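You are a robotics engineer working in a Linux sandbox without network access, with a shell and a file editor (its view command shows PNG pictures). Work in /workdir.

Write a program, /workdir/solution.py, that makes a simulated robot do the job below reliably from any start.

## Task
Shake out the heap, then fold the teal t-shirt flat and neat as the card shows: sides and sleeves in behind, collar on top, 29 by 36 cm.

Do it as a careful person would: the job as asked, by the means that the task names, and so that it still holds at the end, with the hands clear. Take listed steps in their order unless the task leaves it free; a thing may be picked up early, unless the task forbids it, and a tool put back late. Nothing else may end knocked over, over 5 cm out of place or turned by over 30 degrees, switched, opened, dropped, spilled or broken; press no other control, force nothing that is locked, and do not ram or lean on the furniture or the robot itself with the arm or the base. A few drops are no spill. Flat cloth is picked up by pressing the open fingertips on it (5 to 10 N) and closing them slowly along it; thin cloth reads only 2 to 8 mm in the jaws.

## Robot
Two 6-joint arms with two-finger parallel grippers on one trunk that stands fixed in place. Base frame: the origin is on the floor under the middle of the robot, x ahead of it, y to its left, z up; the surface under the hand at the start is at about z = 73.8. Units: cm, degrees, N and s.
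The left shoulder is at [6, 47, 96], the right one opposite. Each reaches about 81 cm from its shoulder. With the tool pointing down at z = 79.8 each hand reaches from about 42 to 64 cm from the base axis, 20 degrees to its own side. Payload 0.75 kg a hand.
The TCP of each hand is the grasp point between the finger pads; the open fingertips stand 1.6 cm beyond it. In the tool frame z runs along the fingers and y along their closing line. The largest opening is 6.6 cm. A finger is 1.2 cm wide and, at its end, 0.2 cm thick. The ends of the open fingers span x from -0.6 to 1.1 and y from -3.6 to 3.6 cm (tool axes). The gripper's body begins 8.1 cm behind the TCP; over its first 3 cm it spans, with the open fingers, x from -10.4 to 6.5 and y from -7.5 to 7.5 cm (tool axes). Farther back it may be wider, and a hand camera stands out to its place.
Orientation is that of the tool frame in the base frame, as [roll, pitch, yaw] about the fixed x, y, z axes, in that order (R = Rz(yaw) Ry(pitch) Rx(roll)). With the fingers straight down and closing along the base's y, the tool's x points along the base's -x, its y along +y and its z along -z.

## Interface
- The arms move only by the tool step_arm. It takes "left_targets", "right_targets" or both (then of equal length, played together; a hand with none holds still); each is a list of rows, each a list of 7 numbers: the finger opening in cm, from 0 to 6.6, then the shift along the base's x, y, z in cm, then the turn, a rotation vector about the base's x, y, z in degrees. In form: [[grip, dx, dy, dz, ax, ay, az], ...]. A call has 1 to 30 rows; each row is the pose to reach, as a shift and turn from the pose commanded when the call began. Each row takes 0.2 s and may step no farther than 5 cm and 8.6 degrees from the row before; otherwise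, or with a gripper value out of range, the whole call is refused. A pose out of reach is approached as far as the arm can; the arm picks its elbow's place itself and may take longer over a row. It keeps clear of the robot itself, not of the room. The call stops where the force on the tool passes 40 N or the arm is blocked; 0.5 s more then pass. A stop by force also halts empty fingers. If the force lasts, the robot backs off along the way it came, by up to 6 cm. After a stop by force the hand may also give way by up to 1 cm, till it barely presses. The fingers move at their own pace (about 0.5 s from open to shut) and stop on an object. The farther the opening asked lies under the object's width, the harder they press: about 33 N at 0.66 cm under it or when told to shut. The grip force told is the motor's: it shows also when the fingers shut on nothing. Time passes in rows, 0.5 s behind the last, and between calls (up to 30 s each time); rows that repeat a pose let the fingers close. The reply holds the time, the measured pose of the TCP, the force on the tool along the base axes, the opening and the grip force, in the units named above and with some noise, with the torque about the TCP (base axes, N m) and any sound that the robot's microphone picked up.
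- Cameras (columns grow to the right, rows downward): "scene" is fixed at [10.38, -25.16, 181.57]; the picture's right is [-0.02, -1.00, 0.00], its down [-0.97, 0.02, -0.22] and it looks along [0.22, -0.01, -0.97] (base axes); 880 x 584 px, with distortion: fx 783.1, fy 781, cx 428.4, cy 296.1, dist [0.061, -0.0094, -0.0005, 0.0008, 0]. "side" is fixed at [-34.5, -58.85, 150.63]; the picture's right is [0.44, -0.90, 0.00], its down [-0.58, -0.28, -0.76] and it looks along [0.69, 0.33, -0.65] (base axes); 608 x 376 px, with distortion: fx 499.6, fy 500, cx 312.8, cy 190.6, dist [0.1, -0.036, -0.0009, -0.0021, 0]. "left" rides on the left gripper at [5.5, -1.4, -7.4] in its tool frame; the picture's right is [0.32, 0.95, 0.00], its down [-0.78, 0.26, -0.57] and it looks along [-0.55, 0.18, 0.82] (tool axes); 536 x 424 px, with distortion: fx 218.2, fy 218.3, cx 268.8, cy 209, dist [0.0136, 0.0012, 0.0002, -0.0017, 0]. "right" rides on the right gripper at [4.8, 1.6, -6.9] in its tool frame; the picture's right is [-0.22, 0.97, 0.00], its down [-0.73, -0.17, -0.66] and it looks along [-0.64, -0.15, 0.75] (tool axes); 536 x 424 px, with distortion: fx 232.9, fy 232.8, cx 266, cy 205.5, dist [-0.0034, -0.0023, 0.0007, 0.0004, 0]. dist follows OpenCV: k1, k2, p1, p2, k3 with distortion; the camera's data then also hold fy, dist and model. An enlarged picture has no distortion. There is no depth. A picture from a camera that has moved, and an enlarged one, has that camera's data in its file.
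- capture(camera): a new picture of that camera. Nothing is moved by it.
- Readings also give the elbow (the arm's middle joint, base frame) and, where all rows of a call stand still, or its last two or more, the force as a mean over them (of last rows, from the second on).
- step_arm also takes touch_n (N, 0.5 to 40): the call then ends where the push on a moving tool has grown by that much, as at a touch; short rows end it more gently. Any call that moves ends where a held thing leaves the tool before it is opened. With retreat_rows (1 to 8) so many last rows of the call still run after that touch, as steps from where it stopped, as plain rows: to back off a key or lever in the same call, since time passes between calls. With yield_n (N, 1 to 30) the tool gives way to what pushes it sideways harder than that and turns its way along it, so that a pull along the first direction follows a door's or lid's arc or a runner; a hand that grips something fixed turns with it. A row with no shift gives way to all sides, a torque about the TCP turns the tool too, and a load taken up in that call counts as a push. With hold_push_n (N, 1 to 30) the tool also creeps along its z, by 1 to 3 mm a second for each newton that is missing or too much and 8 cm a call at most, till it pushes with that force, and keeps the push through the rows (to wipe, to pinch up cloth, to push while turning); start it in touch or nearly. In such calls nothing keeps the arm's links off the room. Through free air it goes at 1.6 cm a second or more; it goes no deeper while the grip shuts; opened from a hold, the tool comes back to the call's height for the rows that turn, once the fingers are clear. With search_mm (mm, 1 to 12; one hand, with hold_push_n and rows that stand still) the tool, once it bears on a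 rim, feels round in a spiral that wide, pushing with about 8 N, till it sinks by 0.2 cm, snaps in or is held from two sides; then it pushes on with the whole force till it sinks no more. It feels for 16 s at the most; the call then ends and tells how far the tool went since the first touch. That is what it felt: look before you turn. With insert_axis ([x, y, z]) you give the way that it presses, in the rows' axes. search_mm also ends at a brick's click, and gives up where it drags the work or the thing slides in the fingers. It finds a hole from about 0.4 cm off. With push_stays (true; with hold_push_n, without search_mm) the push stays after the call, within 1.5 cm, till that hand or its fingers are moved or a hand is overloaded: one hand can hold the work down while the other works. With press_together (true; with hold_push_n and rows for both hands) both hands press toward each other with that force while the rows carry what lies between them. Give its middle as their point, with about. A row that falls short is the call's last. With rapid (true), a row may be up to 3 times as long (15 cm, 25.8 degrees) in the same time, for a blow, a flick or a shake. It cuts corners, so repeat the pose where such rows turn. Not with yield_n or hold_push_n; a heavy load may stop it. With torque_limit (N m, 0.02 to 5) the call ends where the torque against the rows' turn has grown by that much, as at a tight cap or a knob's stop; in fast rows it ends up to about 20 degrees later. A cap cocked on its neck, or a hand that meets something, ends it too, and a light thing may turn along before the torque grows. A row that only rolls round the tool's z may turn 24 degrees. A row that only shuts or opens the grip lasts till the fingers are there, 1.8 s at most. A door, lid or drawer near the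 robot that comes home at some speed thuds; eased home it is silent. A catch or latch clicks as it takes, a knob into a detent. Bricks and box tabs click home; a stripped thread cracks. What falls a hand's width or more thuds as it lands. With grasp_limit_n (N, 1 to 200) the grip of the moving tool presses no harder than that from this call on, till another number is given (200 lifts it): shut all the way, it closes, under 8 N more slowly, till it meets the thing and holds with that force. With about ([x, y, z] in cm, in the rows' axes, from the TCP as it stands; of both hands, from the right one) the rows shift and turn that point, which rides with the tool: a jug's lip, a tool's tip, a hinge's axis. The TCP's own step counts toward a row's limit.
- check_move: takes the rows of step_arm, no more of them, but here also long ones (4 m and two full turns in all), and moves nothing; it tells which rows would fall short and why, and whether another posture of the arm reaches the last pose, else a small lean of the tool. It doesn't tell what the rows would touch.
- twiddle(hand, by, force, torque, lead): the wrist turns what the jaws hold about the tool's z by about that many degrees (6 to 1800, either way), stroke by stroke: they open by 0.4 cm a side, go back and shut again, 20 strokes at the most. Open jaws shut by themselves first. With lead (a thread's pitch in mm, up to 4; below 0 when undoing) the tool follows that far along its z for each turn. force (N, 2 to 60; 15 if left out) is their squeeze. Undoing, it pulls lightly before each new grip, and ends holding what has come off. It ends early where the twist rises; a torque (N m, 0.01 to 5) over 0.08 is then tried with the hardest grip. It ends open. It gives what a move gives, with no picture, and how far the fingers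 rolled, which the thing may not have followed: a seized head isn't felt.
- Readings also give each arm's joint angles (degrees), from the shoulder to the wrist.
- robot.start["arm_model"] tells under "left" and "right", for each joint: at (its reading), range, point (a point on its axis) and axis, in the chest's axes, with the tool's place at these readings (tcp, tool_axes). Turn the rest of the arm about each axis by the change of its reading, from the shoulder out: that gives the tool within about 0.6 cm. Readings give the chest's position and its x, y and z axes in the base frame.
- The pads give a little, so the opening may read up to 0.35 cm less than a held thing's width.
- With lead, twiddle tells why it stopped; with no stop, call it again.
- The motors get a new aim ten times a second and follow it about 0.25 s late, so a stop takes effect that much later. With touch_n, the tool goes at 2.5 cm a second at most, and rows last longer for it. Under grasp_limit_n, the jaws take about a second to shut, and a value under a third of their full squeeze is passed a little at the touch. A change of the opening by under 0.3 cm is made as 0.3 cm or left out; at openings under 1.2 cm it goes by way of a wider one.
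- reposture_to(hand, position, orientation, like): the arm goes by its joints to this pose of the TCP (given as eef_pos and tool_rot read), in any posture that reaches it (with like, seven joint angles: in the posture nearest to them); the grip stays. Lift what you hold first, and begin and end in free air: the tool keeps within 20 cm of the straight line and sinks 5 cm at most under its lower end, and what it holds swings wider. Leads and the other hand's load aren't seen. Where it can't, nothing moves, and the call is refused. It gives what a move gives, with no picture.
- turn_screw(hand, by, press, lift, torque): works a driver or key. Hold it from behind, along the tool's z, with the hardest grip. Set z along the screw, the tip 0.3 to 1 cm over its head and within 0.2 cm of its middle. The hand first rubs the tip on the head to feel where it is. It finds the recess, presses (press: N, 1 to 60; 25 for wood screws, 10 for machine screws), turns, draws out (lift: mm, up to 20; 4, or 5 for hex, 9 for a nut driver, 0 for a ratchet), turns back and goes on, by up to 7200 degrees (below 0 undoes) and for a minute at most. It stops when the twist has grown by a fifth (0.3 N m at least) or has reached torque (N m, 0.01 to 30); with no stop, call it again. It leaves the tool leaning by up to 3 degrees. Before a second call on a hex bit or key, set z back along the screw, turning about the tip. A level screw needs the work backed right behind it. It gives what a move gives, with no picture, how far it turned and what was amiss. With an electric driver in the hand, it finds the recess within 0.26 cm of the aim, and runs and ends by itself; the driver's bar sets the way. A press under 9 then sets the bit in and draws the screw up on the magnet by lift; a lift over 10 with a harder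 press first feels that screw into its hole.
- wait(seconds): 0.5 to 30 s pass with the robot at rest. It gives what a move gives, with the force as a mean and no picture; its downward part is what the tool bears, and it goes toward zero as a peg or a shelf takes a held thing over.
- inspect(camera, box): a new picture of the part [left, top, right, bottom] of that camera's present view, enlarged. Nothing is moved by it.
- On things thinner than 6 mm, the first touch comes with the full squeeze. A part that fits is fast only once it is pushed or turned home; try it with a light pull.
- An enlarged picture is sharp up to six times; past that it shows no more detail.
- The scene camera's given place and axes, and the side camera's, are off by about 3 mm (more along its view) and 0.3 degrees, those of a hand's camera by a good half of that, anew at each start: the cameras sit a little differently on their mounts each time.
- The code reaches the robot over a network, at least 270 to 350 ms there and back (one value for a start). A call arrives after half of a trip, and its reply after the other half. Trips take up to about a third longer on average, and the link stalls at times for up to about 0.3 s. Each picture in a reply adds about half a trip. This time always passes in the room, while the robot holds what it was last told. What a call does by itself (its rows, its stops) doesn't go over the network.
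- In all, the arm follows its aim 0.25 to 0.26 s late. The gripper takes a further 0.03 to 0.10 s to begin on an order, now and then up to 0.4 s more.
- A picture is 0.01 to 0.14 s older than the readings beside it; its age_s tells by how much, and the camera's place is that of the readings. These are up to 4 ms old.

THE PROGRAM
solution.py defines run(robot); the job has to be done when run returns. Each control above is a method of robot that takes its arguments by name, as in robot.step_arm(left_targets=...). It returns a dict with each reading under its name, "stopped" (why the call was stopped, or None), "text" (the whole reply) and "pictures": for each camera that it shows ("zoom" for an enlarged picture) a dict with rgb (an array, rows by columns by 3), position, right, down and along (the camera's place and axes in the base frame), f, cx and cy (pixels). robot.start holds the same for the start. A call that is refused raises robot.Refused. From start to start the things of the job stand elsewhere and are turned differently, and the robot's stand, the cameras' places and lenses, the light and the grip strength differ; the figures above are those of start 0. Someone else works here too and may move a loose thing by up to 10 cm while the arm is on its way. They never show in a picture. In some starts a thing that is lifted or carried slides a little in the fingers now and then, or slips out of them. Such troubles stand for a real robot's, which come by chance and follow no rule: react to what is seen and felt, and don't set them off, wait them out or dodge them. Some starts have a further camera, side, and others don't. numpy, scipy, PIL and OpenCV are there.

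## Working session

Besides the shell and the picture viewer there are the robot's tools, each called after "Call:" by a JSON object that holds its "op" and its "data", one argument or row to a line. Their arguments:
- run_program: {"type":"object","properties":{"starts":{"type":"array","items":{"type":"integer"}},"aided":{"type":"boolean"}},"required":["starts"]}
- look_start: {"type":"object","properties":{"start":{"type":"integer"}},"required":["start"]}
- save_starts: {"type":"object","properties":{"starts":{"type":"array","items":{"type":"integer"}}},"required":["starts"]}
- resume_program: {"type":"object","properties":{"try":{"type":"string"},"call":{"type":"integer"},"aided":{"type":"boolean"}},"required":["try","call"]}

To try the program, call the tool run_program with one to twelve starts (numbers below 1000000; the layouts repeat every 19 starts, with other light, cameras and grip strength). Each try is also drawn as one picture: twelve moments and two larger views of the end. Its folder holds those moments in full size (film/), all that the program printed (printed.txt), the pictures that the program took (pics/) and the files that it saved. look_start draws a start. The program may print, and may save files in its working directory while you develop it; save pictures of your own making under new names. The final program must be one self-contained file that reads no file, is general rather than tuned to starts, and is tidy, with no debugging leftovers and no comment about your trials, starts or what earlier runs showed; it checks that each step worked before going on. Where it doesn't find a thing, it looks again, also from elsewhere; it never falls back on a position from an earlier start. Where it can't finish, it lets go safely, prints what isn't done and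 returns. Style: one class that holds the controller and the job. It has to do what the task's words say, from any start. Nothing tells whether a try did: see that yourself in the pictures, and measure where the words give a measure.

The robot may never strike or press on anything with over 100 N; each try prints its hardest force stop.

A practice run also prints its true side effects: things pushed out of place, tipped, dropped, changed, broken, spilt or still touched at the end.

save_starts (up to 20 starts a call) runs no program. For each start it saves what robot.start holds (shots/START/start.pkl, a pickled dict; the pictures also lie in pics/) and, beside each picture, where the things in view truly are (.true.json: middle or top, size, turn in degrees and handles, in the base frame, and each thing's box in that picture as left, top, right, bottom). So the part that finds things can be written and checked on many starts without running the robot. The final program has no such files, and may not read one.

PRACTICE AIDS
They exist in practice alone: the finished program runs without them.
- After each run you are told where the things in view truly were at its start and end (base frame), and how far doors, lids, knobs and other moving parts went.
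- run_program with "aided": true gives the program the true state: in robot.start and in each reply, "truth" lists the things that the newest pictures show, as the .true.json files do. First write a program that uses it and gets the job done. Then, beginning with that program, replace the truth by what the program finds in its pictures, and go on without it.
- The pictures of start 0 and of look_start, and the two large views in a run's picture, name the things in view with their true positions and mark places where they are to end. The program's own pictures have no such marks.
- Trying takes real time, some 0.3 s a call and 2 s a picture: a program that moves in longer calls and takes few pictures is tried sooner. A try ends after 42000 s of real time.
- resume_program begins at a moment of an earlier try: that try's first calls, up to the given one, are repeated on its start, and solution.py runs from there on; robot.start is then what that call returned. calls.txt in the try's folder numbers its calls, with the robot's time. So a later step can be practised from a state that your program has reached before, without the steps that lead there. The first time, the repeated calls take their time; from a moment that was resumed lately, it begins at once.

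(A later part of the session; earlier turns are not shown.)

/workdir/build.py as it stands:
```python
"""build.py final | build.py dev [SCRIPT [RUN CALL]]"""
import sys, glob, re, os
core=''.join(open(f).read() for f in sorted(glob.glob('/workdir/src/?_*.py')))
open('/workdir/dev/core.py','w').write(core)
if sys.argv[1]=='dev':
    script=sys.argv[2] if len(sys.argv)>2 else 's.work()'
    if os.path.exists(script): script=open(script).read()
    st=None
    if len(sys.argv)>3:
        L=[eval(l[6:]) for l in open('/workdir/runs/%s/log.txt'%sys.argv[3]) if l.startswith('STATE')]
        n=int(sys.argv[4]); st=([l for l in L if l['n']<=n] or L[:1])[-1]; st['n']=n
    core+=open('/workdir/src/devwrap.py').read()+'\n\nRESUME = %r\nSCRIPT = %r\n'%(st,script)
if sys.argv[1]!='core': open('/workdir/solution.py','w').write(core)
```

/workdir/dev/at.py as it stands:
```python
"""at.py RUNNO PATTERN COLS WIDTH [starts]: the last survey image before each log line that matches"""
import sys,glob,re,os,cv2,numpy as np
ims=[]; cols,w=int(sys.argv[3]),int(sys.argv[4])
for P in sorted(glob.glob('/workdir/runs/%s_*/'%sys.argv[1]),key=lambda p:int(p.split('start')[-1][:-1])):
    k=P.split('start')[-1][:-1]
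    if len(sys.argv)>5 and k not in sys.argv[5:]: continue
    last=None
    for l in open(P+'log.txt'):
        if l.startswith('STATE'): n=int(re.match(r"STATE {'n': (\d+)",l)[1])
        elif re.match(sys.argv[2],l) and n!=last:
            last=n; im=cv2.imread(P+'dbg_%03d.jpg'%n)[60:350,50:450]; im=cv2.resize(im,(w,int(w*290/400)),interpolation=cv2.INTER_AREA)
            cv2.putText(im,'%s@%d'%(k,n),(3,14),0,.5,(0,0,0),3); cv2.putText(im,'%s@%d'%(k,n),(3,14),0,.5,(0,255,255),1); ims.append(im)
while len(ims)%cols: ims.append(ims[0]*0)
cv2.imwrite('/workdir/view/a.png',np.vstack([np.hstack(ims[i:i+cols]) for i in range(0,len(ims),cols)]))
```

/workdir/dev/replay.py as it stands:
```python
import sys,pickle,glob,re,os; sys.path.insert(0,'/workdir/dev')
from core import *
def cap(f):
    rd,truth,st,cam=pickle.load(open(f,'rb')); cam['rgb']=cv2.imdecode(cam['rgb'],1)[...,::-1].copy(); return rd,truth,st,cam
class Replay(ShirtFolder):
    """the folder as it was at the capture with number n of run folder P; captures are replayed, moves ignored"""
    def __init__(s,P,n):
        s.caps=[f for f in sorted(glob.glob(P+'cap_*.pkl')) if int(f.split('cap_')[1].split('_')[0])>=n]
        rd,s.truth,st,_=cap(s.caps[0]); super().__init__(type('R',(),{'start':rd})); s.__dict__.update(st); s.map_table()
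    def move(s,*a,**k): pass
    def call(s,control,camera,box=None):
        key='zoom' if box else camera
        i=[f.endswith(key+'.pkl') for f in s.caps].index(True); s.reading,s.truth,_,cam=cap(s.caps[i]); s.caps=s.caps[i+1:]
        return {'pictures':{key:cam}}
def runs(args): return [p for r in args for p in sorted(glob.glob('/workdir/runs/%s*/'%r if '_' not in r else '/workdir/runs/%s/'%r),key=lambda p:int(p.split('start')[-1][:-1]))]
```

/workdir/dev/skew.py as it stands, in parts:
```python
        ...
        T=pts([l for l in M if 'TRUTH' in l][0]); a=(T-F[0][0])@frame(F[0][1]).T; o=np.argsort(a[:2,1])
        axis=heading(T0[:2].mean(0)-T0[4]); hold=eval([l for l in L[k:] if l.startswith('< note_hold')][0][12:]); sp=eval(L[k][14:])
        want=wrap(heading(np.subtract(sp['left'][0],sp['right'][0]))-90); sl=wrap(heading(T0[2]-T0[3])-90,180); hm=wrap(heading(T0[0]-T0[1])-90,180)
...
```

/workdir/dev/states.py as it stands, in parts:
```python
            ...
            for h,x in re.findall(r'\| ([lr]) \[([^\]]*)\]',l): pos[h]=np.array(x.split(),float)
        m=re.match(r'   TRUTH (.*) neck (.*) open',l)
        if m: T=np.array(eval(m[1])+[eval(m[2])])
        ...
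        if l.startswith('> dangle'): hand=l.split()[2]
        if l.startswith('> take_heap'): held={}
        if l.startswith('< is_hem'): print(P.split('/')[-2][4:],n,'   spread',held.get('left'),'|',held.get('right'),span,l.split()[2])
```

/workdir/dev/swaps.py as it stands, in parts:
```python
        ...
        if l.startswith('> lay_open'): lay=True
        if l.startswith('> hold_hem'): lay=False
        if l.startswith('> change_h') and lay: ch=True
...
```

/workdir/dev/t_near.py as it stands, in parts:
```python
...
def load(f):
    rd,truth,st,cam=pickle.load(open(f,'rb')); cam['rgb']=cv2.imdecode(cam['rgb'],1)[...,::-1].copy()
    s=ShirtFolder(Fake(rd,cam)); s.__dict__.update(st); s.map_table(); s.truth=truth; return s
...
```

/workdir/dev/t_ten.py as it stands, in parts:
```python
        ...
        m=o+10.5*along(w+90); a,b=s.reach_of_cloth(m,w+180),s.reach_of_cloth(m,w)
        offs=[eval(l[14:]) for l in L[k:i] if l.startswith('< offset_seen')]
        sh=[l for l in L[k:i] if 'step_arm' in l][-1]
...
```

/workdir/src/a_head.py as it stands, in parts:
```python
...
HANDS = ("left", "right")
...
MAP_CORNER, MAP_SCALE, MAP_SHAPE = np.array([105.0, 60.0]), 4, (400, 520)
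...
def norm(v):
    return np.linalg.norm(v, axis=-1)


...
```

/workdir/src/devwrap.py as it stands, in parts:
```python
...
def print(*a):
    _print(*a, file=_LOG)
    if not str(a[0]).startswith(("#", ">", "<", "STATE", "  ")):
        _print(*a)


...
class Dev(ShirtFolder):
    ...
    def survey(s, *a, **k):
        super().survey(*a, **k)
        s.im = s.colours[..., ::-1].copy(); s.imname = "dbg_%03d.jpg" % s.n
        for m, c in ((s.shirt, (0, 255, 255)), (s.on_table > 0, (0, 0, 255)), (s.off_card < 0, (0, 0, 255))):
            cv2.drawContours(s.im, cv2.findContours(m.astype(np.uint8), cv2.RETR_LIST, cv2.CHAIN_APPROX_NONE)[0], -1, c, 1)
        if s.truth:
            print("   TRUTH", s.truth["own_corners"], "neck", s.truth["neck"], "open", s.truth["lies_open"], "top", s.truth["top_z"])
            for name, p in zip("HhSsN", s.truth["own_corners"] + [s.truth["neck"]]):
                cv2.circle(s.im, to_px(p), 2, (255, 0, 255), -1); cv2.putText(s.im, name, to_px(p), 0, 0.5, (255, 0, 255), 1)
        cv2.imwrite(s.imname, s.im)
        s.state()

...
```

```bash
cd /workdir/dev; cat > spreads.py <<'E'
"""spreads.py RUNNO...: collects every spread (map, truth, what was held)"""
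from replay import *
out=[]
for P in runs(sys.argv[1:]):
    T=None; held={}; span=None; inspread=False; prev=None
    for l in open(P+'log.txt'):
        if l[0]=='#':
            n=int(l.split()[0][1:])
            if l.split()[1]=='scene': ns=n; names=['scene']
            elif l.split()[1] in HANDS: names.append(l.split()[1])
        m=re.match(r'   TRUTH (.*) neck (.*) open',l)
        if m: T=np.array(eval(m[1])+[eval(m[2])])
        if l.startswith('> pinch'):
            for h,(xy,f) in eval(l[8:l.index('}')+1]).items():
                d=np.linalg.norm(T[:,:2]-xy,axis=1); held[h]=''.join('%s%.0f'%('HhSsN'[i],d[i]) for i in np.argsort(d) if d[i]<8 or d[i]==d.min())
        if l.startswith('< spread'): way,span,ends=eval(l[9:])
        if l.startswith('> take_heap'): held={}
        if l.startswith('> hold_hem'): k=0
        if l.startswith('> take_beside'): out[-1]['beside']=True
        if l.startswith('< is_hem'):
            s=Replay(P,ns); s.survey(names); k+=1
            out.append(dict(name=P.split('/')[-2].replace('_start','_')+':%d'%ns,k=k,held=dict(held),span=span,way=way,ends=ends,hem=l.split()[2],truth=s.truth,shirt=s.shirt,known=s.known,lettering=s.lettering,colours=s.colours,beside=False,access={h:v.astype(np.float32) for h,v in s.access.items()}))
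pickle.dump(out,open('spreads2.pkl','wb')); print(len(out))
E
cd ..; python3 build.py core; cd dev; time python3 spreads.py 056 057 061
cat > spv.py <<'E'
from replay import *
D=pickle.load(open('spreads2.pkl','rb'))[int(sys.argv[1]):int(sys.argv[2])]
ims=[]
px=lambda xy:tuple(int(round(v)) for v in ((MAP_CORNER-np.asarray(xy)[:2])*MAP_SCALE)[::-1])
for d in D:
    im=d['colours'][...,::-1].copy()
    for nm,p in zip('HhSsN',d['truth']['own_corners']+[d['truth']['neck']]): cv2.circle(im,px(p),3,(255,0,255),-1); cv2.putText(im,nm,px(p),0,.7,(0,0,255) if nm in 'Hh' else (255,0,255),2)
    im=cv2.resize(im[70:320,70:430],(260,180),interpolation=cv2.INTER_AREA)
    for c,t in(((0,0,0),3),((0,255,255),1)):
        cv2.putText(im,'%s #%d %s'%(d['name'][1:],d['k'],'HEM' if d['hem']=='True' else 'BES' if d['beside'] else ''),(2,12),0,.45,c,t)
        cv2.putText(im,'%s | %s  %.0f'%(d['held'].get('left'),d['held'].get('right'),d['span']),(2,175),0,.45,c,t)
    ims.append(im)
C=7
while len(ims)%C: ims.append(ims[0]*0)
cv2.imwrite('/workdir/view/%s.png'%sys.argv[3],np.vstack([np.hstack(ims[i:i+C]) for i in range(0,len(ims),C)]))
E
python3 spv.py 0 49 a; python3 spv.py 49 105 b
```

```text
Traceback (most recent call last):
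  File "/workdir/dev/spreads.py", line 16, in <module>
    if l.startswith('< spread'): way,span,ends=eval(l[9:])
                                 ^^^^^^^^^^^^^
ValueError: not enough values to unpack (expected 3, got 2)

real	0m0.471s
user	0m0.561s
sys	0m0.068s
Traceback (most recent call last):
  File "/workdir/dev/spv.py", line 2, in <module>
    D=pickle.load(open('spreads2.pkl','rb'))[int(sys.argv[1]):int(sys.argv[2])]
                  ~~~~^^^^^^^^^^^^^^^^^^^^^
FileNotFoundError: [Errno 2] No such file or directory: 'spreads2.pkl'
Traceback (most recent call last):
  File "/workdir/dev/spv.py", line 2, in <module>
    D=pickle.load(open('spreads2.pkl','rb'))[int(sys.argv[1]):int(sys.argv[2])]
                  ~~~~^^^^^^^^^^^^^^^^^^^^^
FileNotFoundError: [Errno 2] No such file or directory: 'spreads2.pkl'
```

View /workdir/view/a.png

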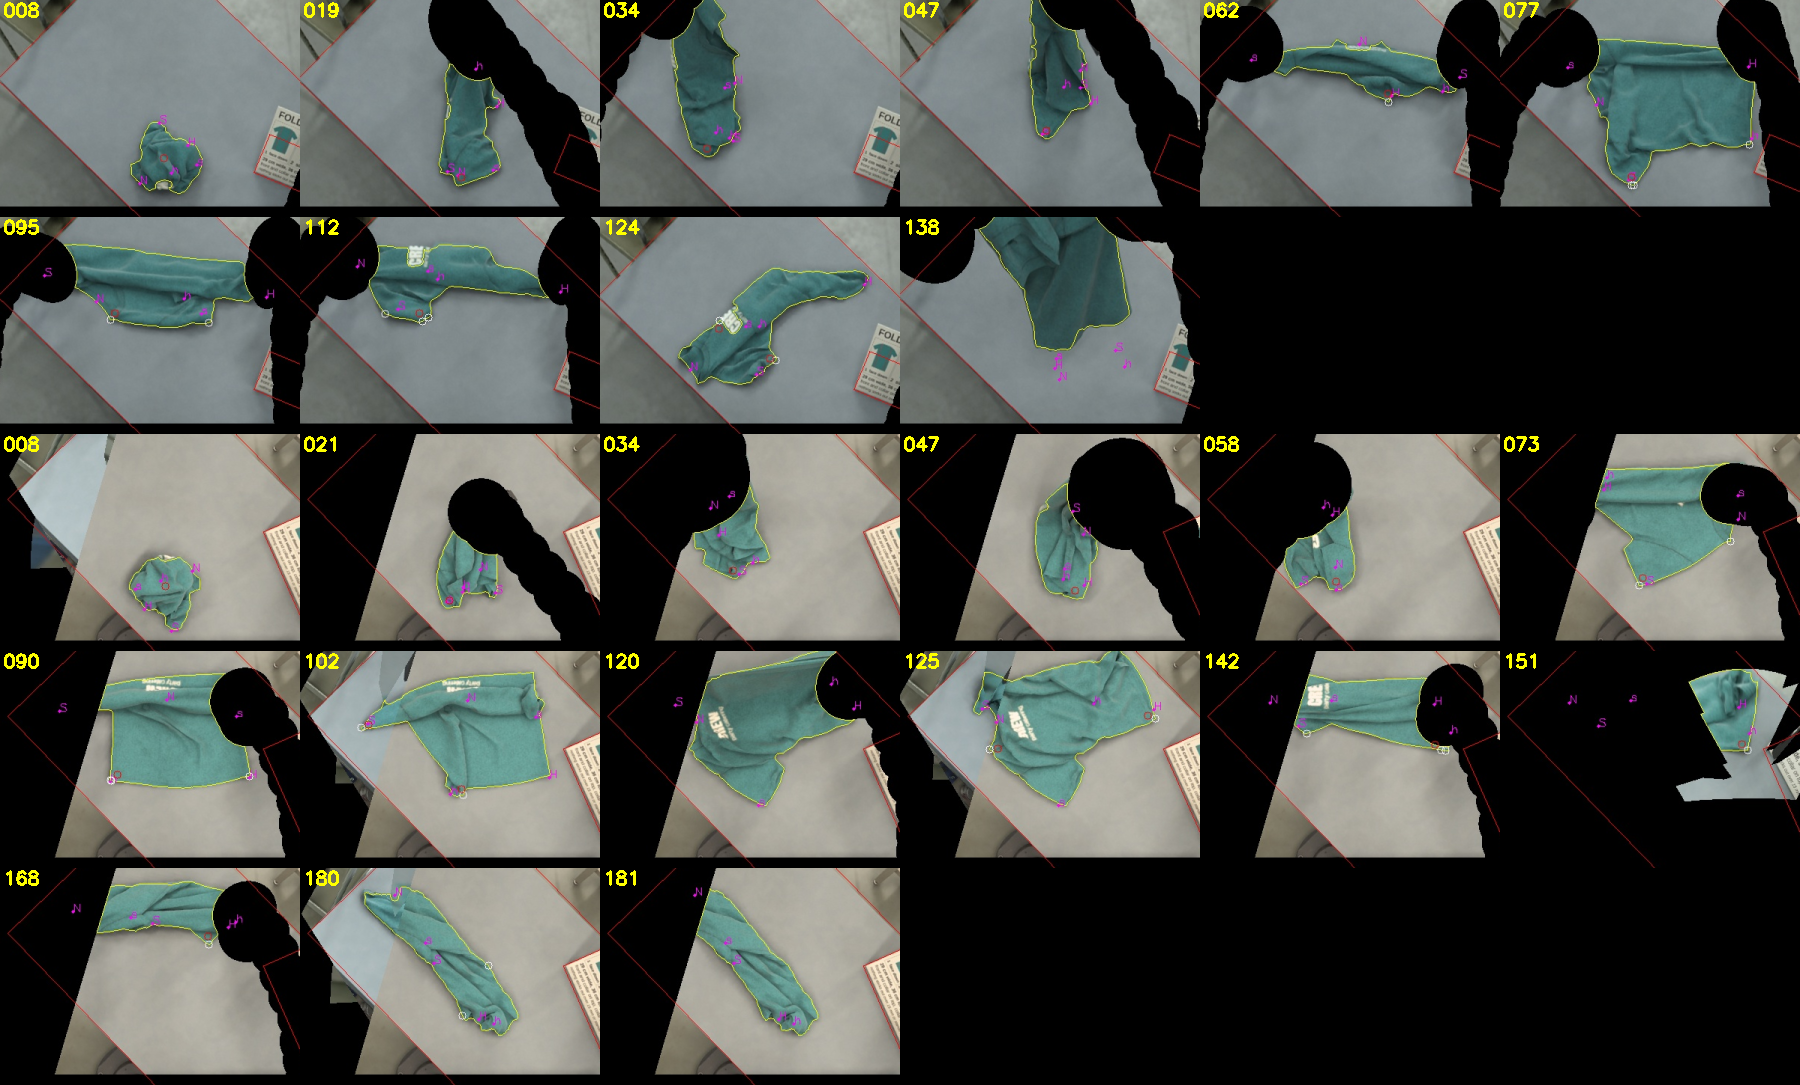

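View /workdir/view/b.png

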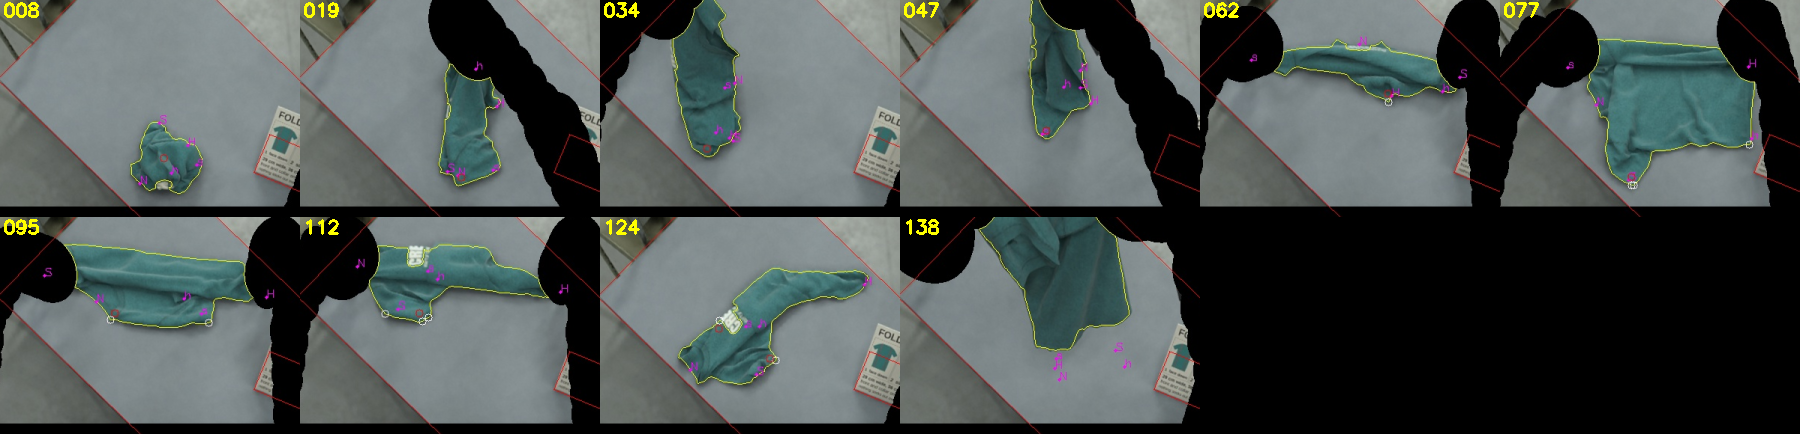

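```bash
cd /workdir/dev; sed -i "s/if l.startswith('< spread'): way,span,ends=eval(l\[9:\])/if l.startswith('< hang_out'): span=float(l.split()[2])\n        if l.startswith('< spread'): way,*_,ends=eval(l[9:])/" spreads.py; time python3 spreads.py 056 057 061 && python3 spv.py 0 49 a && python3 spv.py 49 105 b
```

```text
123
real	0m26.435s
user	0m24.980s
sys	0m1.428s
```

```bash
cd /workdir/dev; python3 spv.py 0 63 a && python3 spv.py 63 126 b
```

```text
(no output)
```

View /workdir/view/a.png

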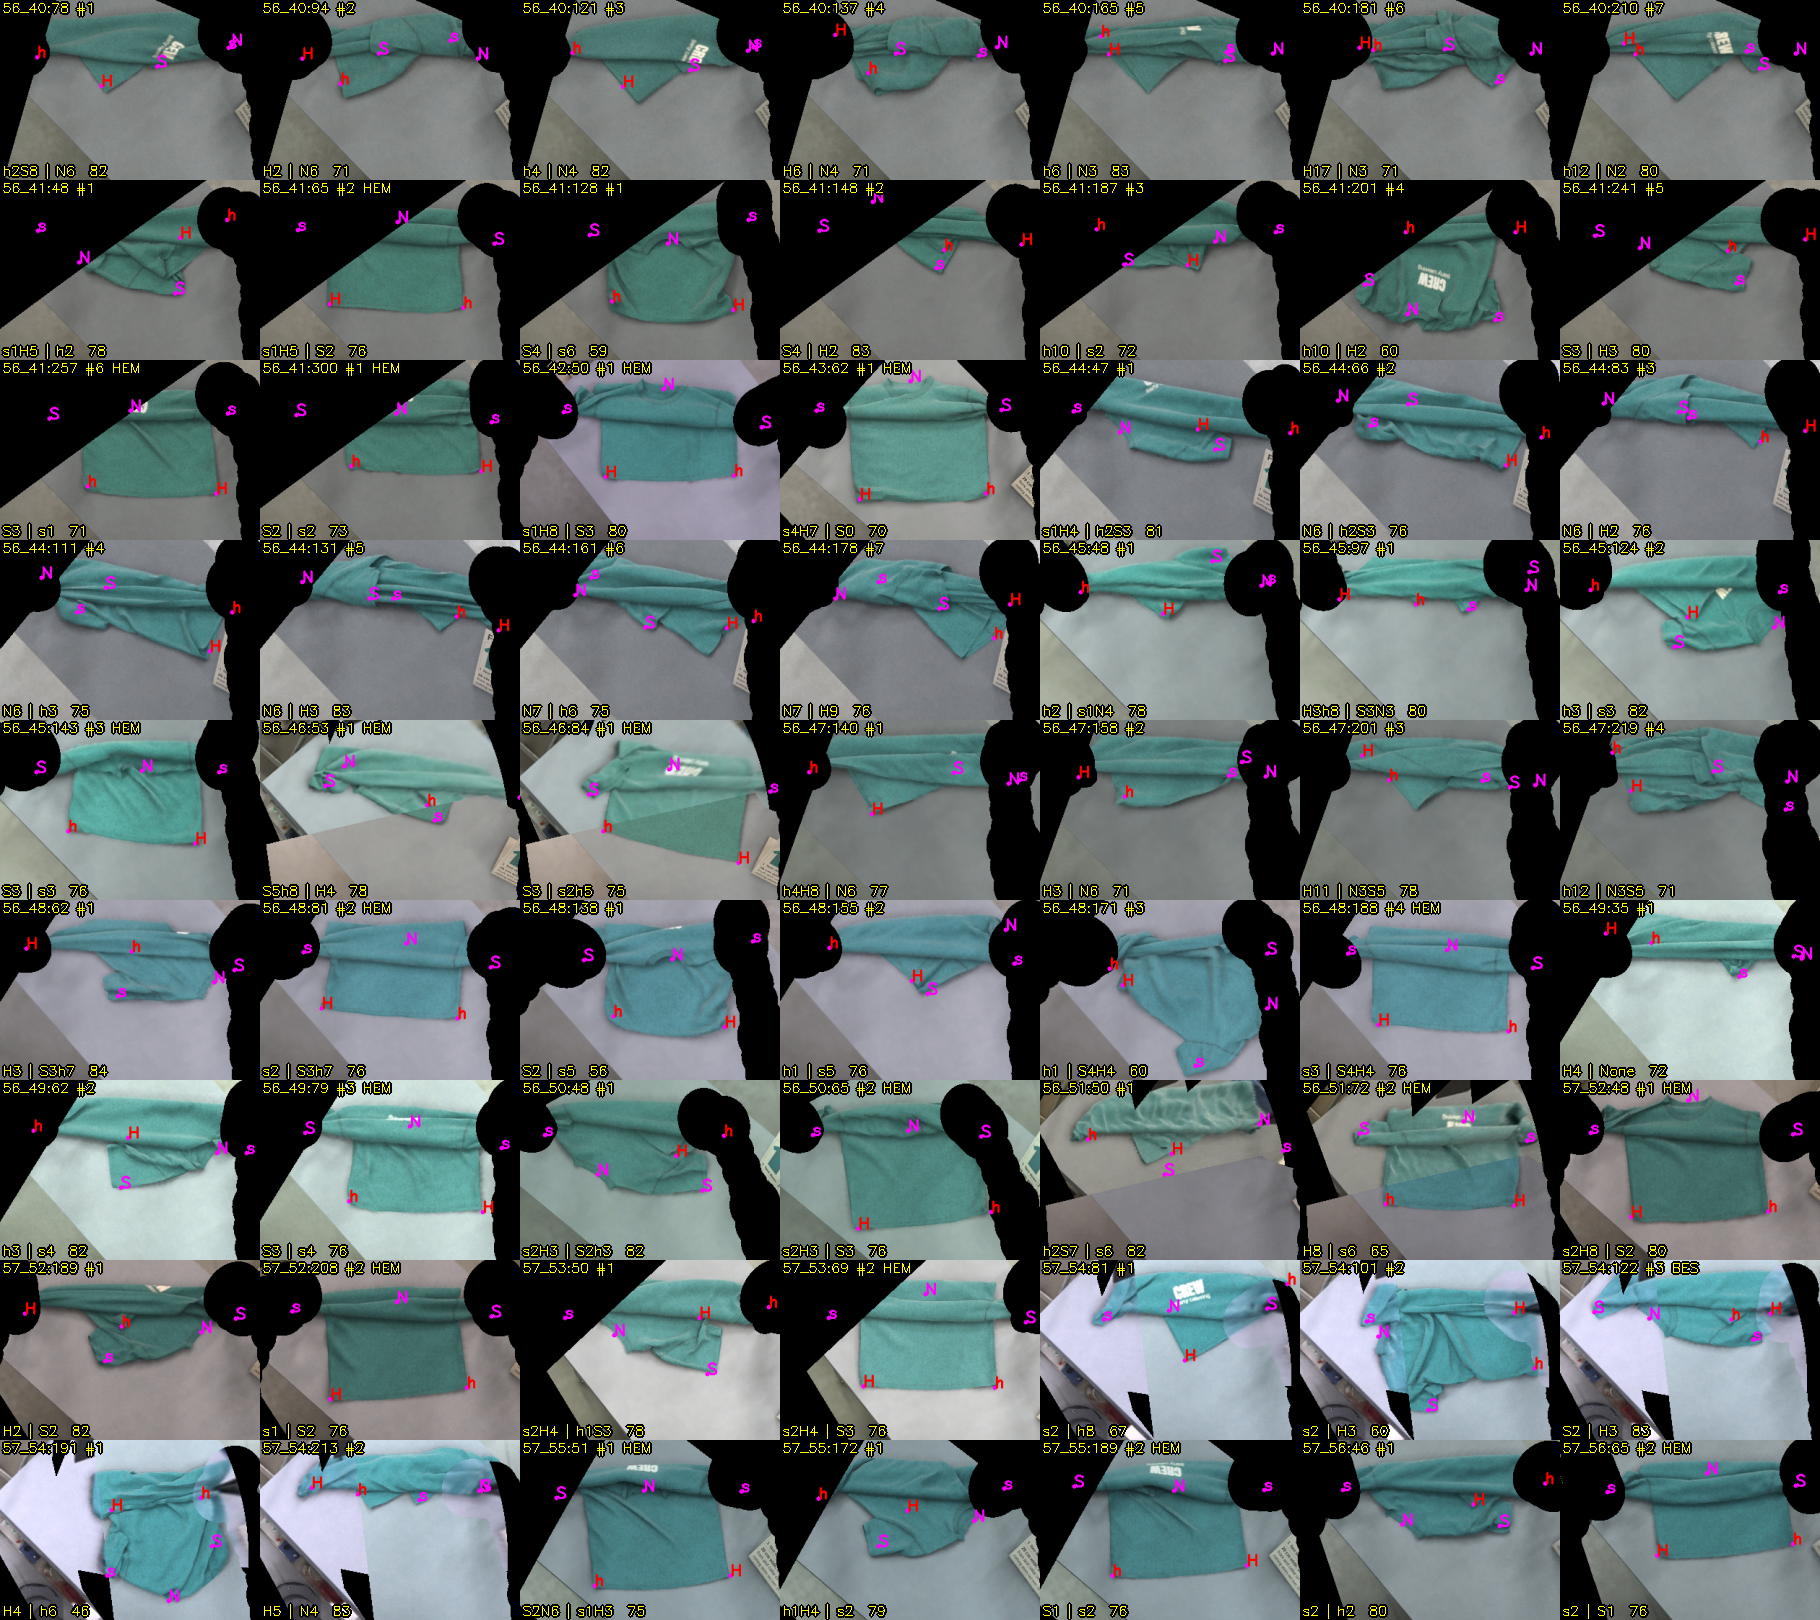

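View /workdir/view/b.png

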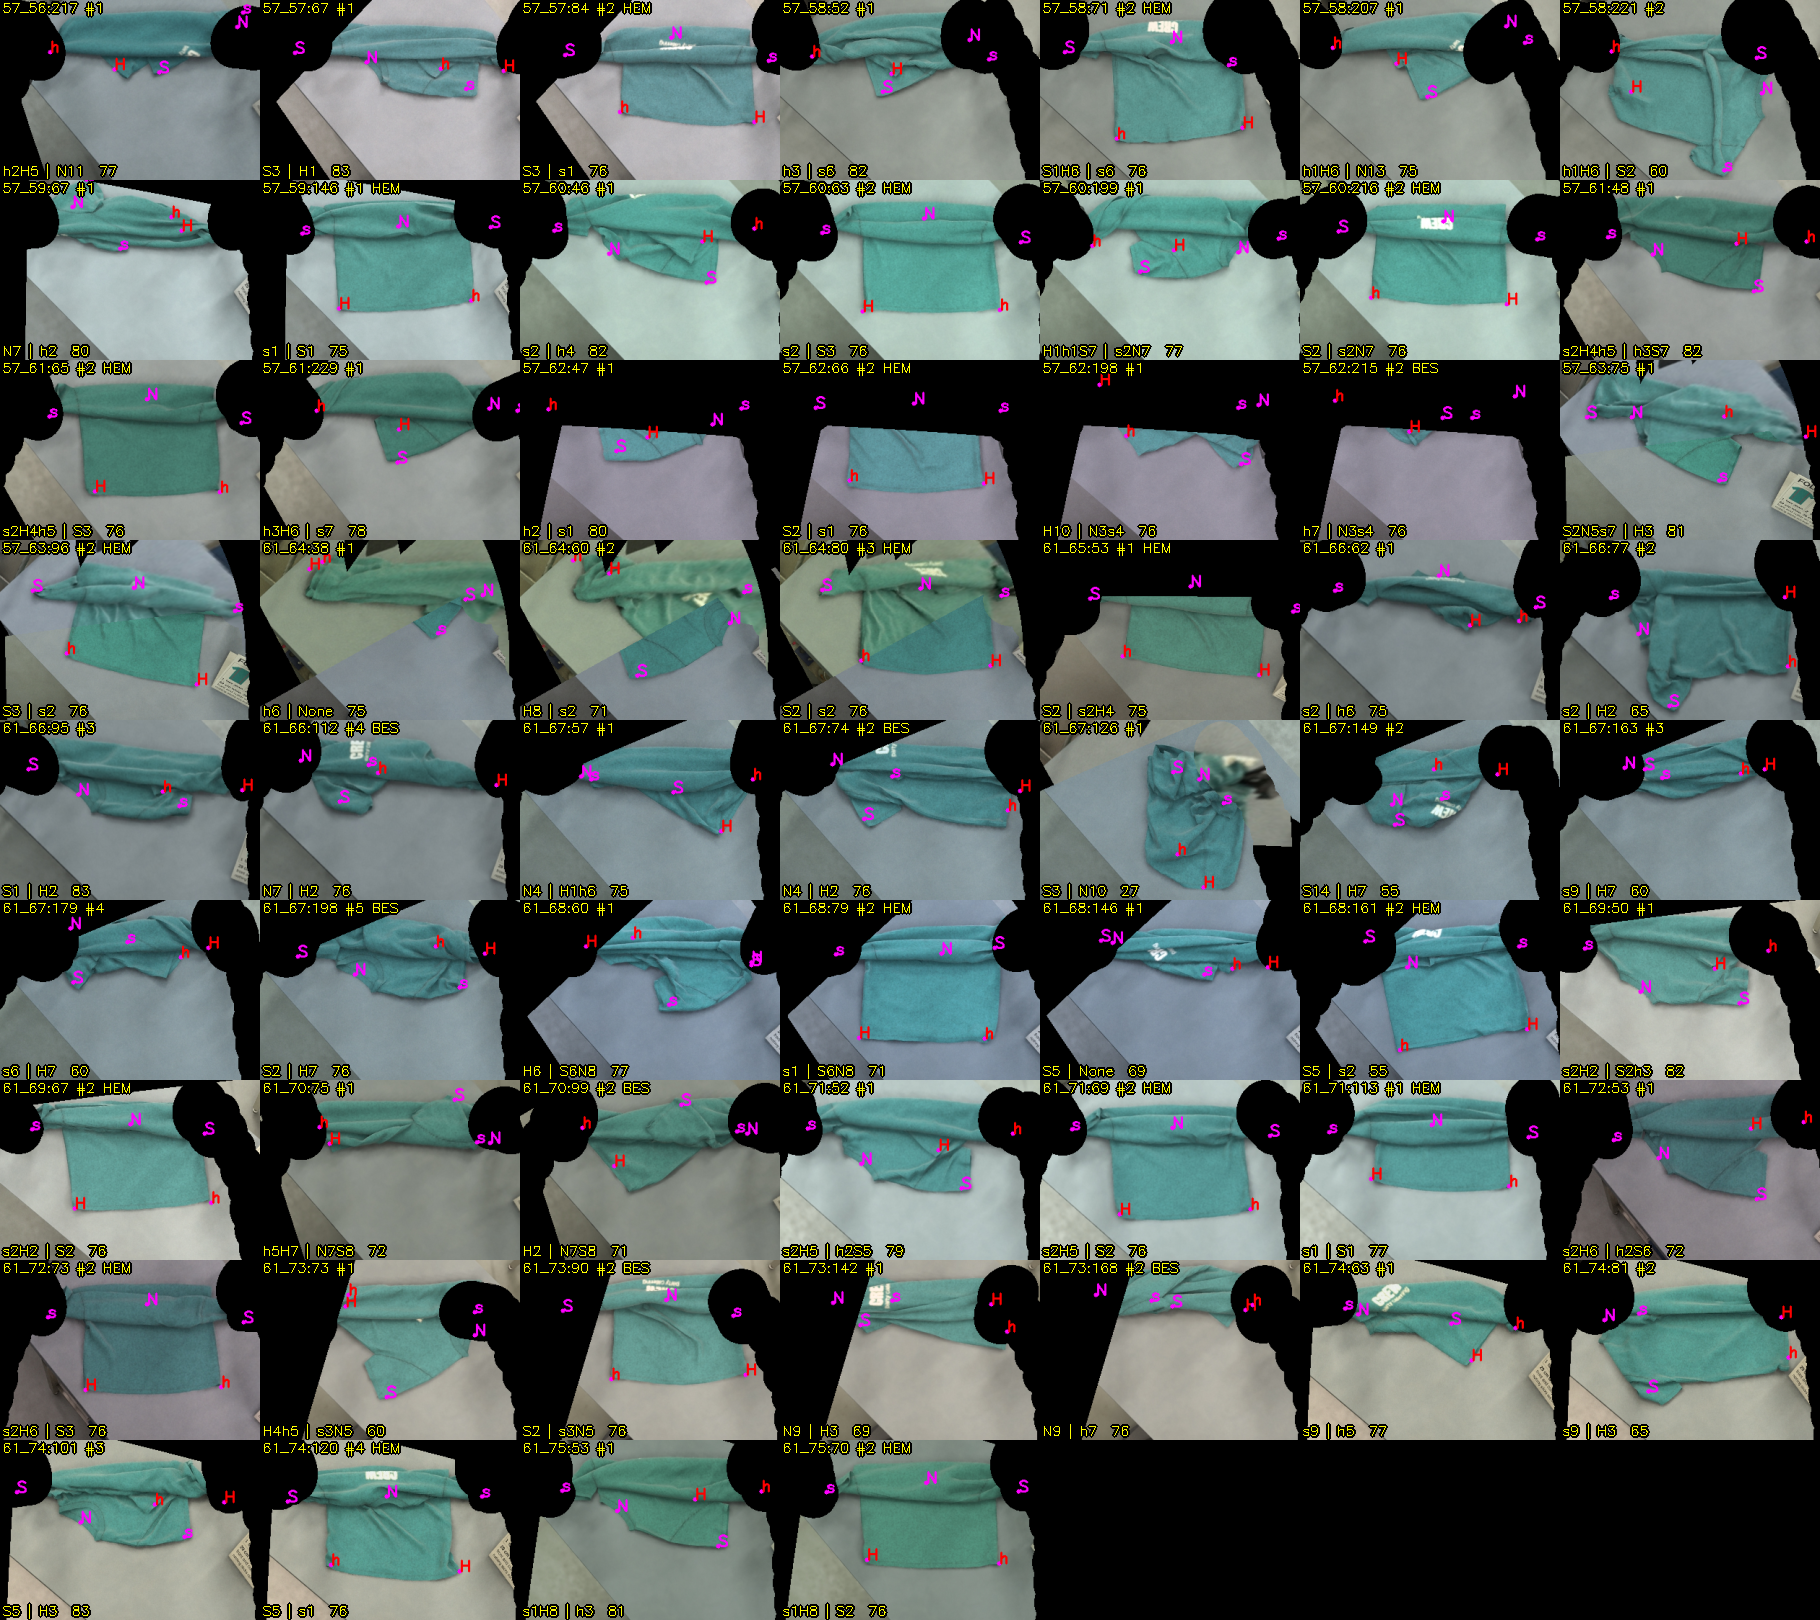

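```bash
cd /workdir; for k in 64 65 68 69 71 72 74 75; do echo "== $k"; awk '/^> fold_across/{f=1} f' runs/061_start$k/log.txt | grep -E "offset_seen|GRIP|X hang|excess_ahead \[|note_hold|< measure" | cut -c1-130 | tr '\n' ';' | sed 's/< offset_seen/o/g; s/< note_hold/nh/g; s/< excess_ahead/ex/g'; echo; done; echo; for d in runs/057_* runs/061_*; do awk '/^> take_heap/{f=1} f&&/^#.*step_arm/{l=$0} /^< take_heap/{n=split(l,a," "); w=a[n-1]} f&&/^< dangle/{printf "%s:%s ", w,$3; f=0}' $d/log.txt; done; python3 dev/at.py 061 'find_fold_line' 6 300
```

```text
== 64
o [-0.2, -0.4];o [0.0, 0.4];nh [[62.11, -5.76], 4.4, 42.23];o [1.2, 0.4];o [0.8, 0.0];  GRIP 1.2 [[-0.7, -0.2, -0.4], [4.2, 1.3, -0.7]] [0.43, 0.46];nh [[47.3, 7.77], -71.68, 26.28];  X hang 29.8 L -1.0 28.8 -1.8 | hems 3.1 -0.6 -38.7 , -2.8 -4.0 -4.5 | sleeve 5.4 11.6 -45.6;ex [0.92, 0.82];< measure [[29.23, 30.38], [5.64, 6.12], [14.12, 14.45], [15.18, 15.3]];
== 65
o [0.4, -0.4];o [0.2, 0.6];nh [[65.16, -5.76], 10.0, 42.31];o [0.2, 0.4];o [1.0, -0.4];  GRIP 1.2 [[-0.5, -0.7, -0.4], [3.8, 0.9, -0.7]] [0.26, 0.43];nh [[50.5, 2.72], -76.77, 24.95];  X hang 28.5 L -0.4 27.0 -1.5 | hems 0.2 -6.9 -31.6 , -1.9 -4.0 -10.5 | sleeve 5.8 3.9 -44.4;ex [-2.26, 1.44];ex [-1.18, 0.72];< measure [[29.4, 29.7], [4.26, 4.64], [13.07, 13.25], [15.01, 15.13]];
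== 68
o [0.0, 0.2];o [0.2, 0.2];nh [[64.26, -6.68], 13.05, 44.07];o [-0.4, 0.4];o [-0.6, 0.4];  GRIP 1.2 [[-0.5, -0.7, -0.4], [3.9, 1.6, -0.7]] [0.38, 0.47];nh [[48.81, 2.3], -69.18, 25.93];  X hang 29.4 L -0.1 27.8 -1.4 | hems -0.4 -7.3 -29.6 , -2.0 -1.5 -15.2 | sleeve 6.5 6.6 -44.4;ex [-0.84, 1.16];ex [-0.86, 0.24];< measure [[30.67, 30.95], [3.47, 4.33], [13.6, 13.87], [14.37, 14.43]];
== 69
o [0.2, -1.4];o [0.2, -0.6];nh [[63.95, -5.4], 10.5, 44.21];o [0.0, -0.4];o [-0.4, 0.0];  GRIP 1.2 [[-0.2, -0.1, -0.4], [5.7, 1.7, -0.7]] [0.3, 0.3];nh [[48.08, 7.02], -74.71, 26.25];  X hang 29.7 L -0.7 28.6 -1.2 | hems 4.9 27.7 -49.8 , -3.0 26.8 -34.5 | sleeve 3.2 5.7 -46.1;ex [-1.28, -1.08];ex [-0.6, 0.1];< measure [[37.5, 38.02], [2.84, 4.53], [12.58, 12.81], [15.84, 15.9]];
== 71
o [-0.6, 0.2];o [0.0, 0.2];nh [[63.9, -6.66], 11.6, 42.72];o [1.0, 0.4];o [0.8, 0.8];  GRIP 1.2 [[-0.9, -0.8, -0.4], [2.9, 1.0, -0.7]] [0.33, 0.43];nh [[48.64, 3.06], -72.7, 25.33];  X hang 28.8 L -0.5 27.3 -1.7 | hems 0.1 -7.6 -33.8 , -0.5 -3.8 -9.2 | sleeve 5.7 4.3 -45.6;ex [-1.82, 0.48];ex [-0.62, 0.28];< measure [[29.98, 30.09], [3.32, 3.8], [13.81, 13.94], [15.16, 15.26]];
== 72
o [-0.8, -0.8];o [-0.2, -0.8];nh [[65.06, -4.42], 9.1, 45.45];o [-0.6, -0.2];o [-1.2, 1.0];  GRIP 1.2 [[-0.9, -0.8, -0.4], [3.0, 0.9, -0.7]] [0.35, 0.5];nh [[47.36, 4.08], -77.0, 25.43];  X hang 28.9 L -0.7 27.3 -1.0 | hems -3.2 6.6 -37.7 , -1.1 1.1 -9.5 | sleeve 4.3 3.9 -44.6;ex [-0.52, 0.18];< measure [[34.72, 35.27], [3.04, 4.32], [13.06, 13.22], [15.87, 16.03]];
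== 74
o [0.0, -0.8];o [-0.6, -0.2];nh [[62.56, -3.49], 6.54, 41.11];o [-0.2, -0.2];o [0.8, -0.4];  GRIP 1.2 [[-1.0, -0.7, -0.4], [2.9, 1.2, -0.7]] [0.37, 0.48];nh [[49.3, 3.02], -66.09, 24.35];  X hang 27.9 L -0.3 26.3 -1.0 | hems 1.2 -7.5 -28.9 , 0.9 -0.2 -13.4 | sleeve 2.1 4.3 -45.6;ex [-0.08, 0.12];< measure [[30.75, 31.2], [3.02, 3.52], [16.14, 16.31], [14.41, 14.64]];
== 75
o [0.0, 0.2];o [-0.2, -0.2];nh [[66.02, -6.58], 11.31, 45.79];o [0.6, 0.6];o [0.4, 0.6];  GRIP 1.2 [[-0.7, -1.0, -0.4], [2.8, 1.3, -0.7]] [0.35, 0.39];nh [[50.34, 0.28], -68.38, 25.51];  X hang 29.0 L -0.7 27.0 -1.7 | hems 1.4 -8.0 -29.4 , -3.7 -3.8 -14.3 | sleeve 5.1 6.4 -45.2;ex [-1.22, -0.22];ex [-0.9, 0.3];< measure [[29.79, 29.86], [4.16, 4.58], [15.26, 15.44], [13.74, 14.09]];

w0.41:39.0 w0.33:55.5 w0.43:35.5 w0.39:58.0 w0.49:35.5 w0.57:39.5 w0.30:53.0 w0.44:42.5 w0.34:54.5 w0.55:39.5 w0.35:49.0 w0.47:57.5 w0.33:46.5 w0.53:40.5 w0.56:38.0 w0.38:32.5 w0.29:48.0 w0.39:37.0 w0.33:53.0 w0.43:62.5 w0.60:33.0 w0.81:39.0 w0.35:51.5 w0.22:77.5 w0.66:40.5 w0.81:45.5 w0.89:43.0 w0.56:64.0 w0.76:72.0 w0.27:33.0 w0.38:54.5 w0.39:37.5 w0.50:36.0 w0.44:34.0 w0.66:40.5 w0.39:39.5 Traceback (most recent call last):
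  File "/workdir/dev/at.py", line 14, in <module>
    cv2.imwrite('/workdir/view/a.png',np.vstack([np.hstack(ims[i:i+cols]) for i in range(0,len(ims),cols)]))
                                      ~~~~~~~~~^^^^^^^^^^^^^^^^^^^^^^^^^^^^^^^^^^^^^^^^^^^^^^^^^^^^^^^^^^^^
    return _nx.concatenate(arrs, 0, dtype=dtype, casting=casting)
           ~~~~~~~~~~~~~~~^^^^^^^^^^^^^^^^^^^^^^^^^^^^^^^^^^^^^^^
ValueError: need at least one array to concatenate
```

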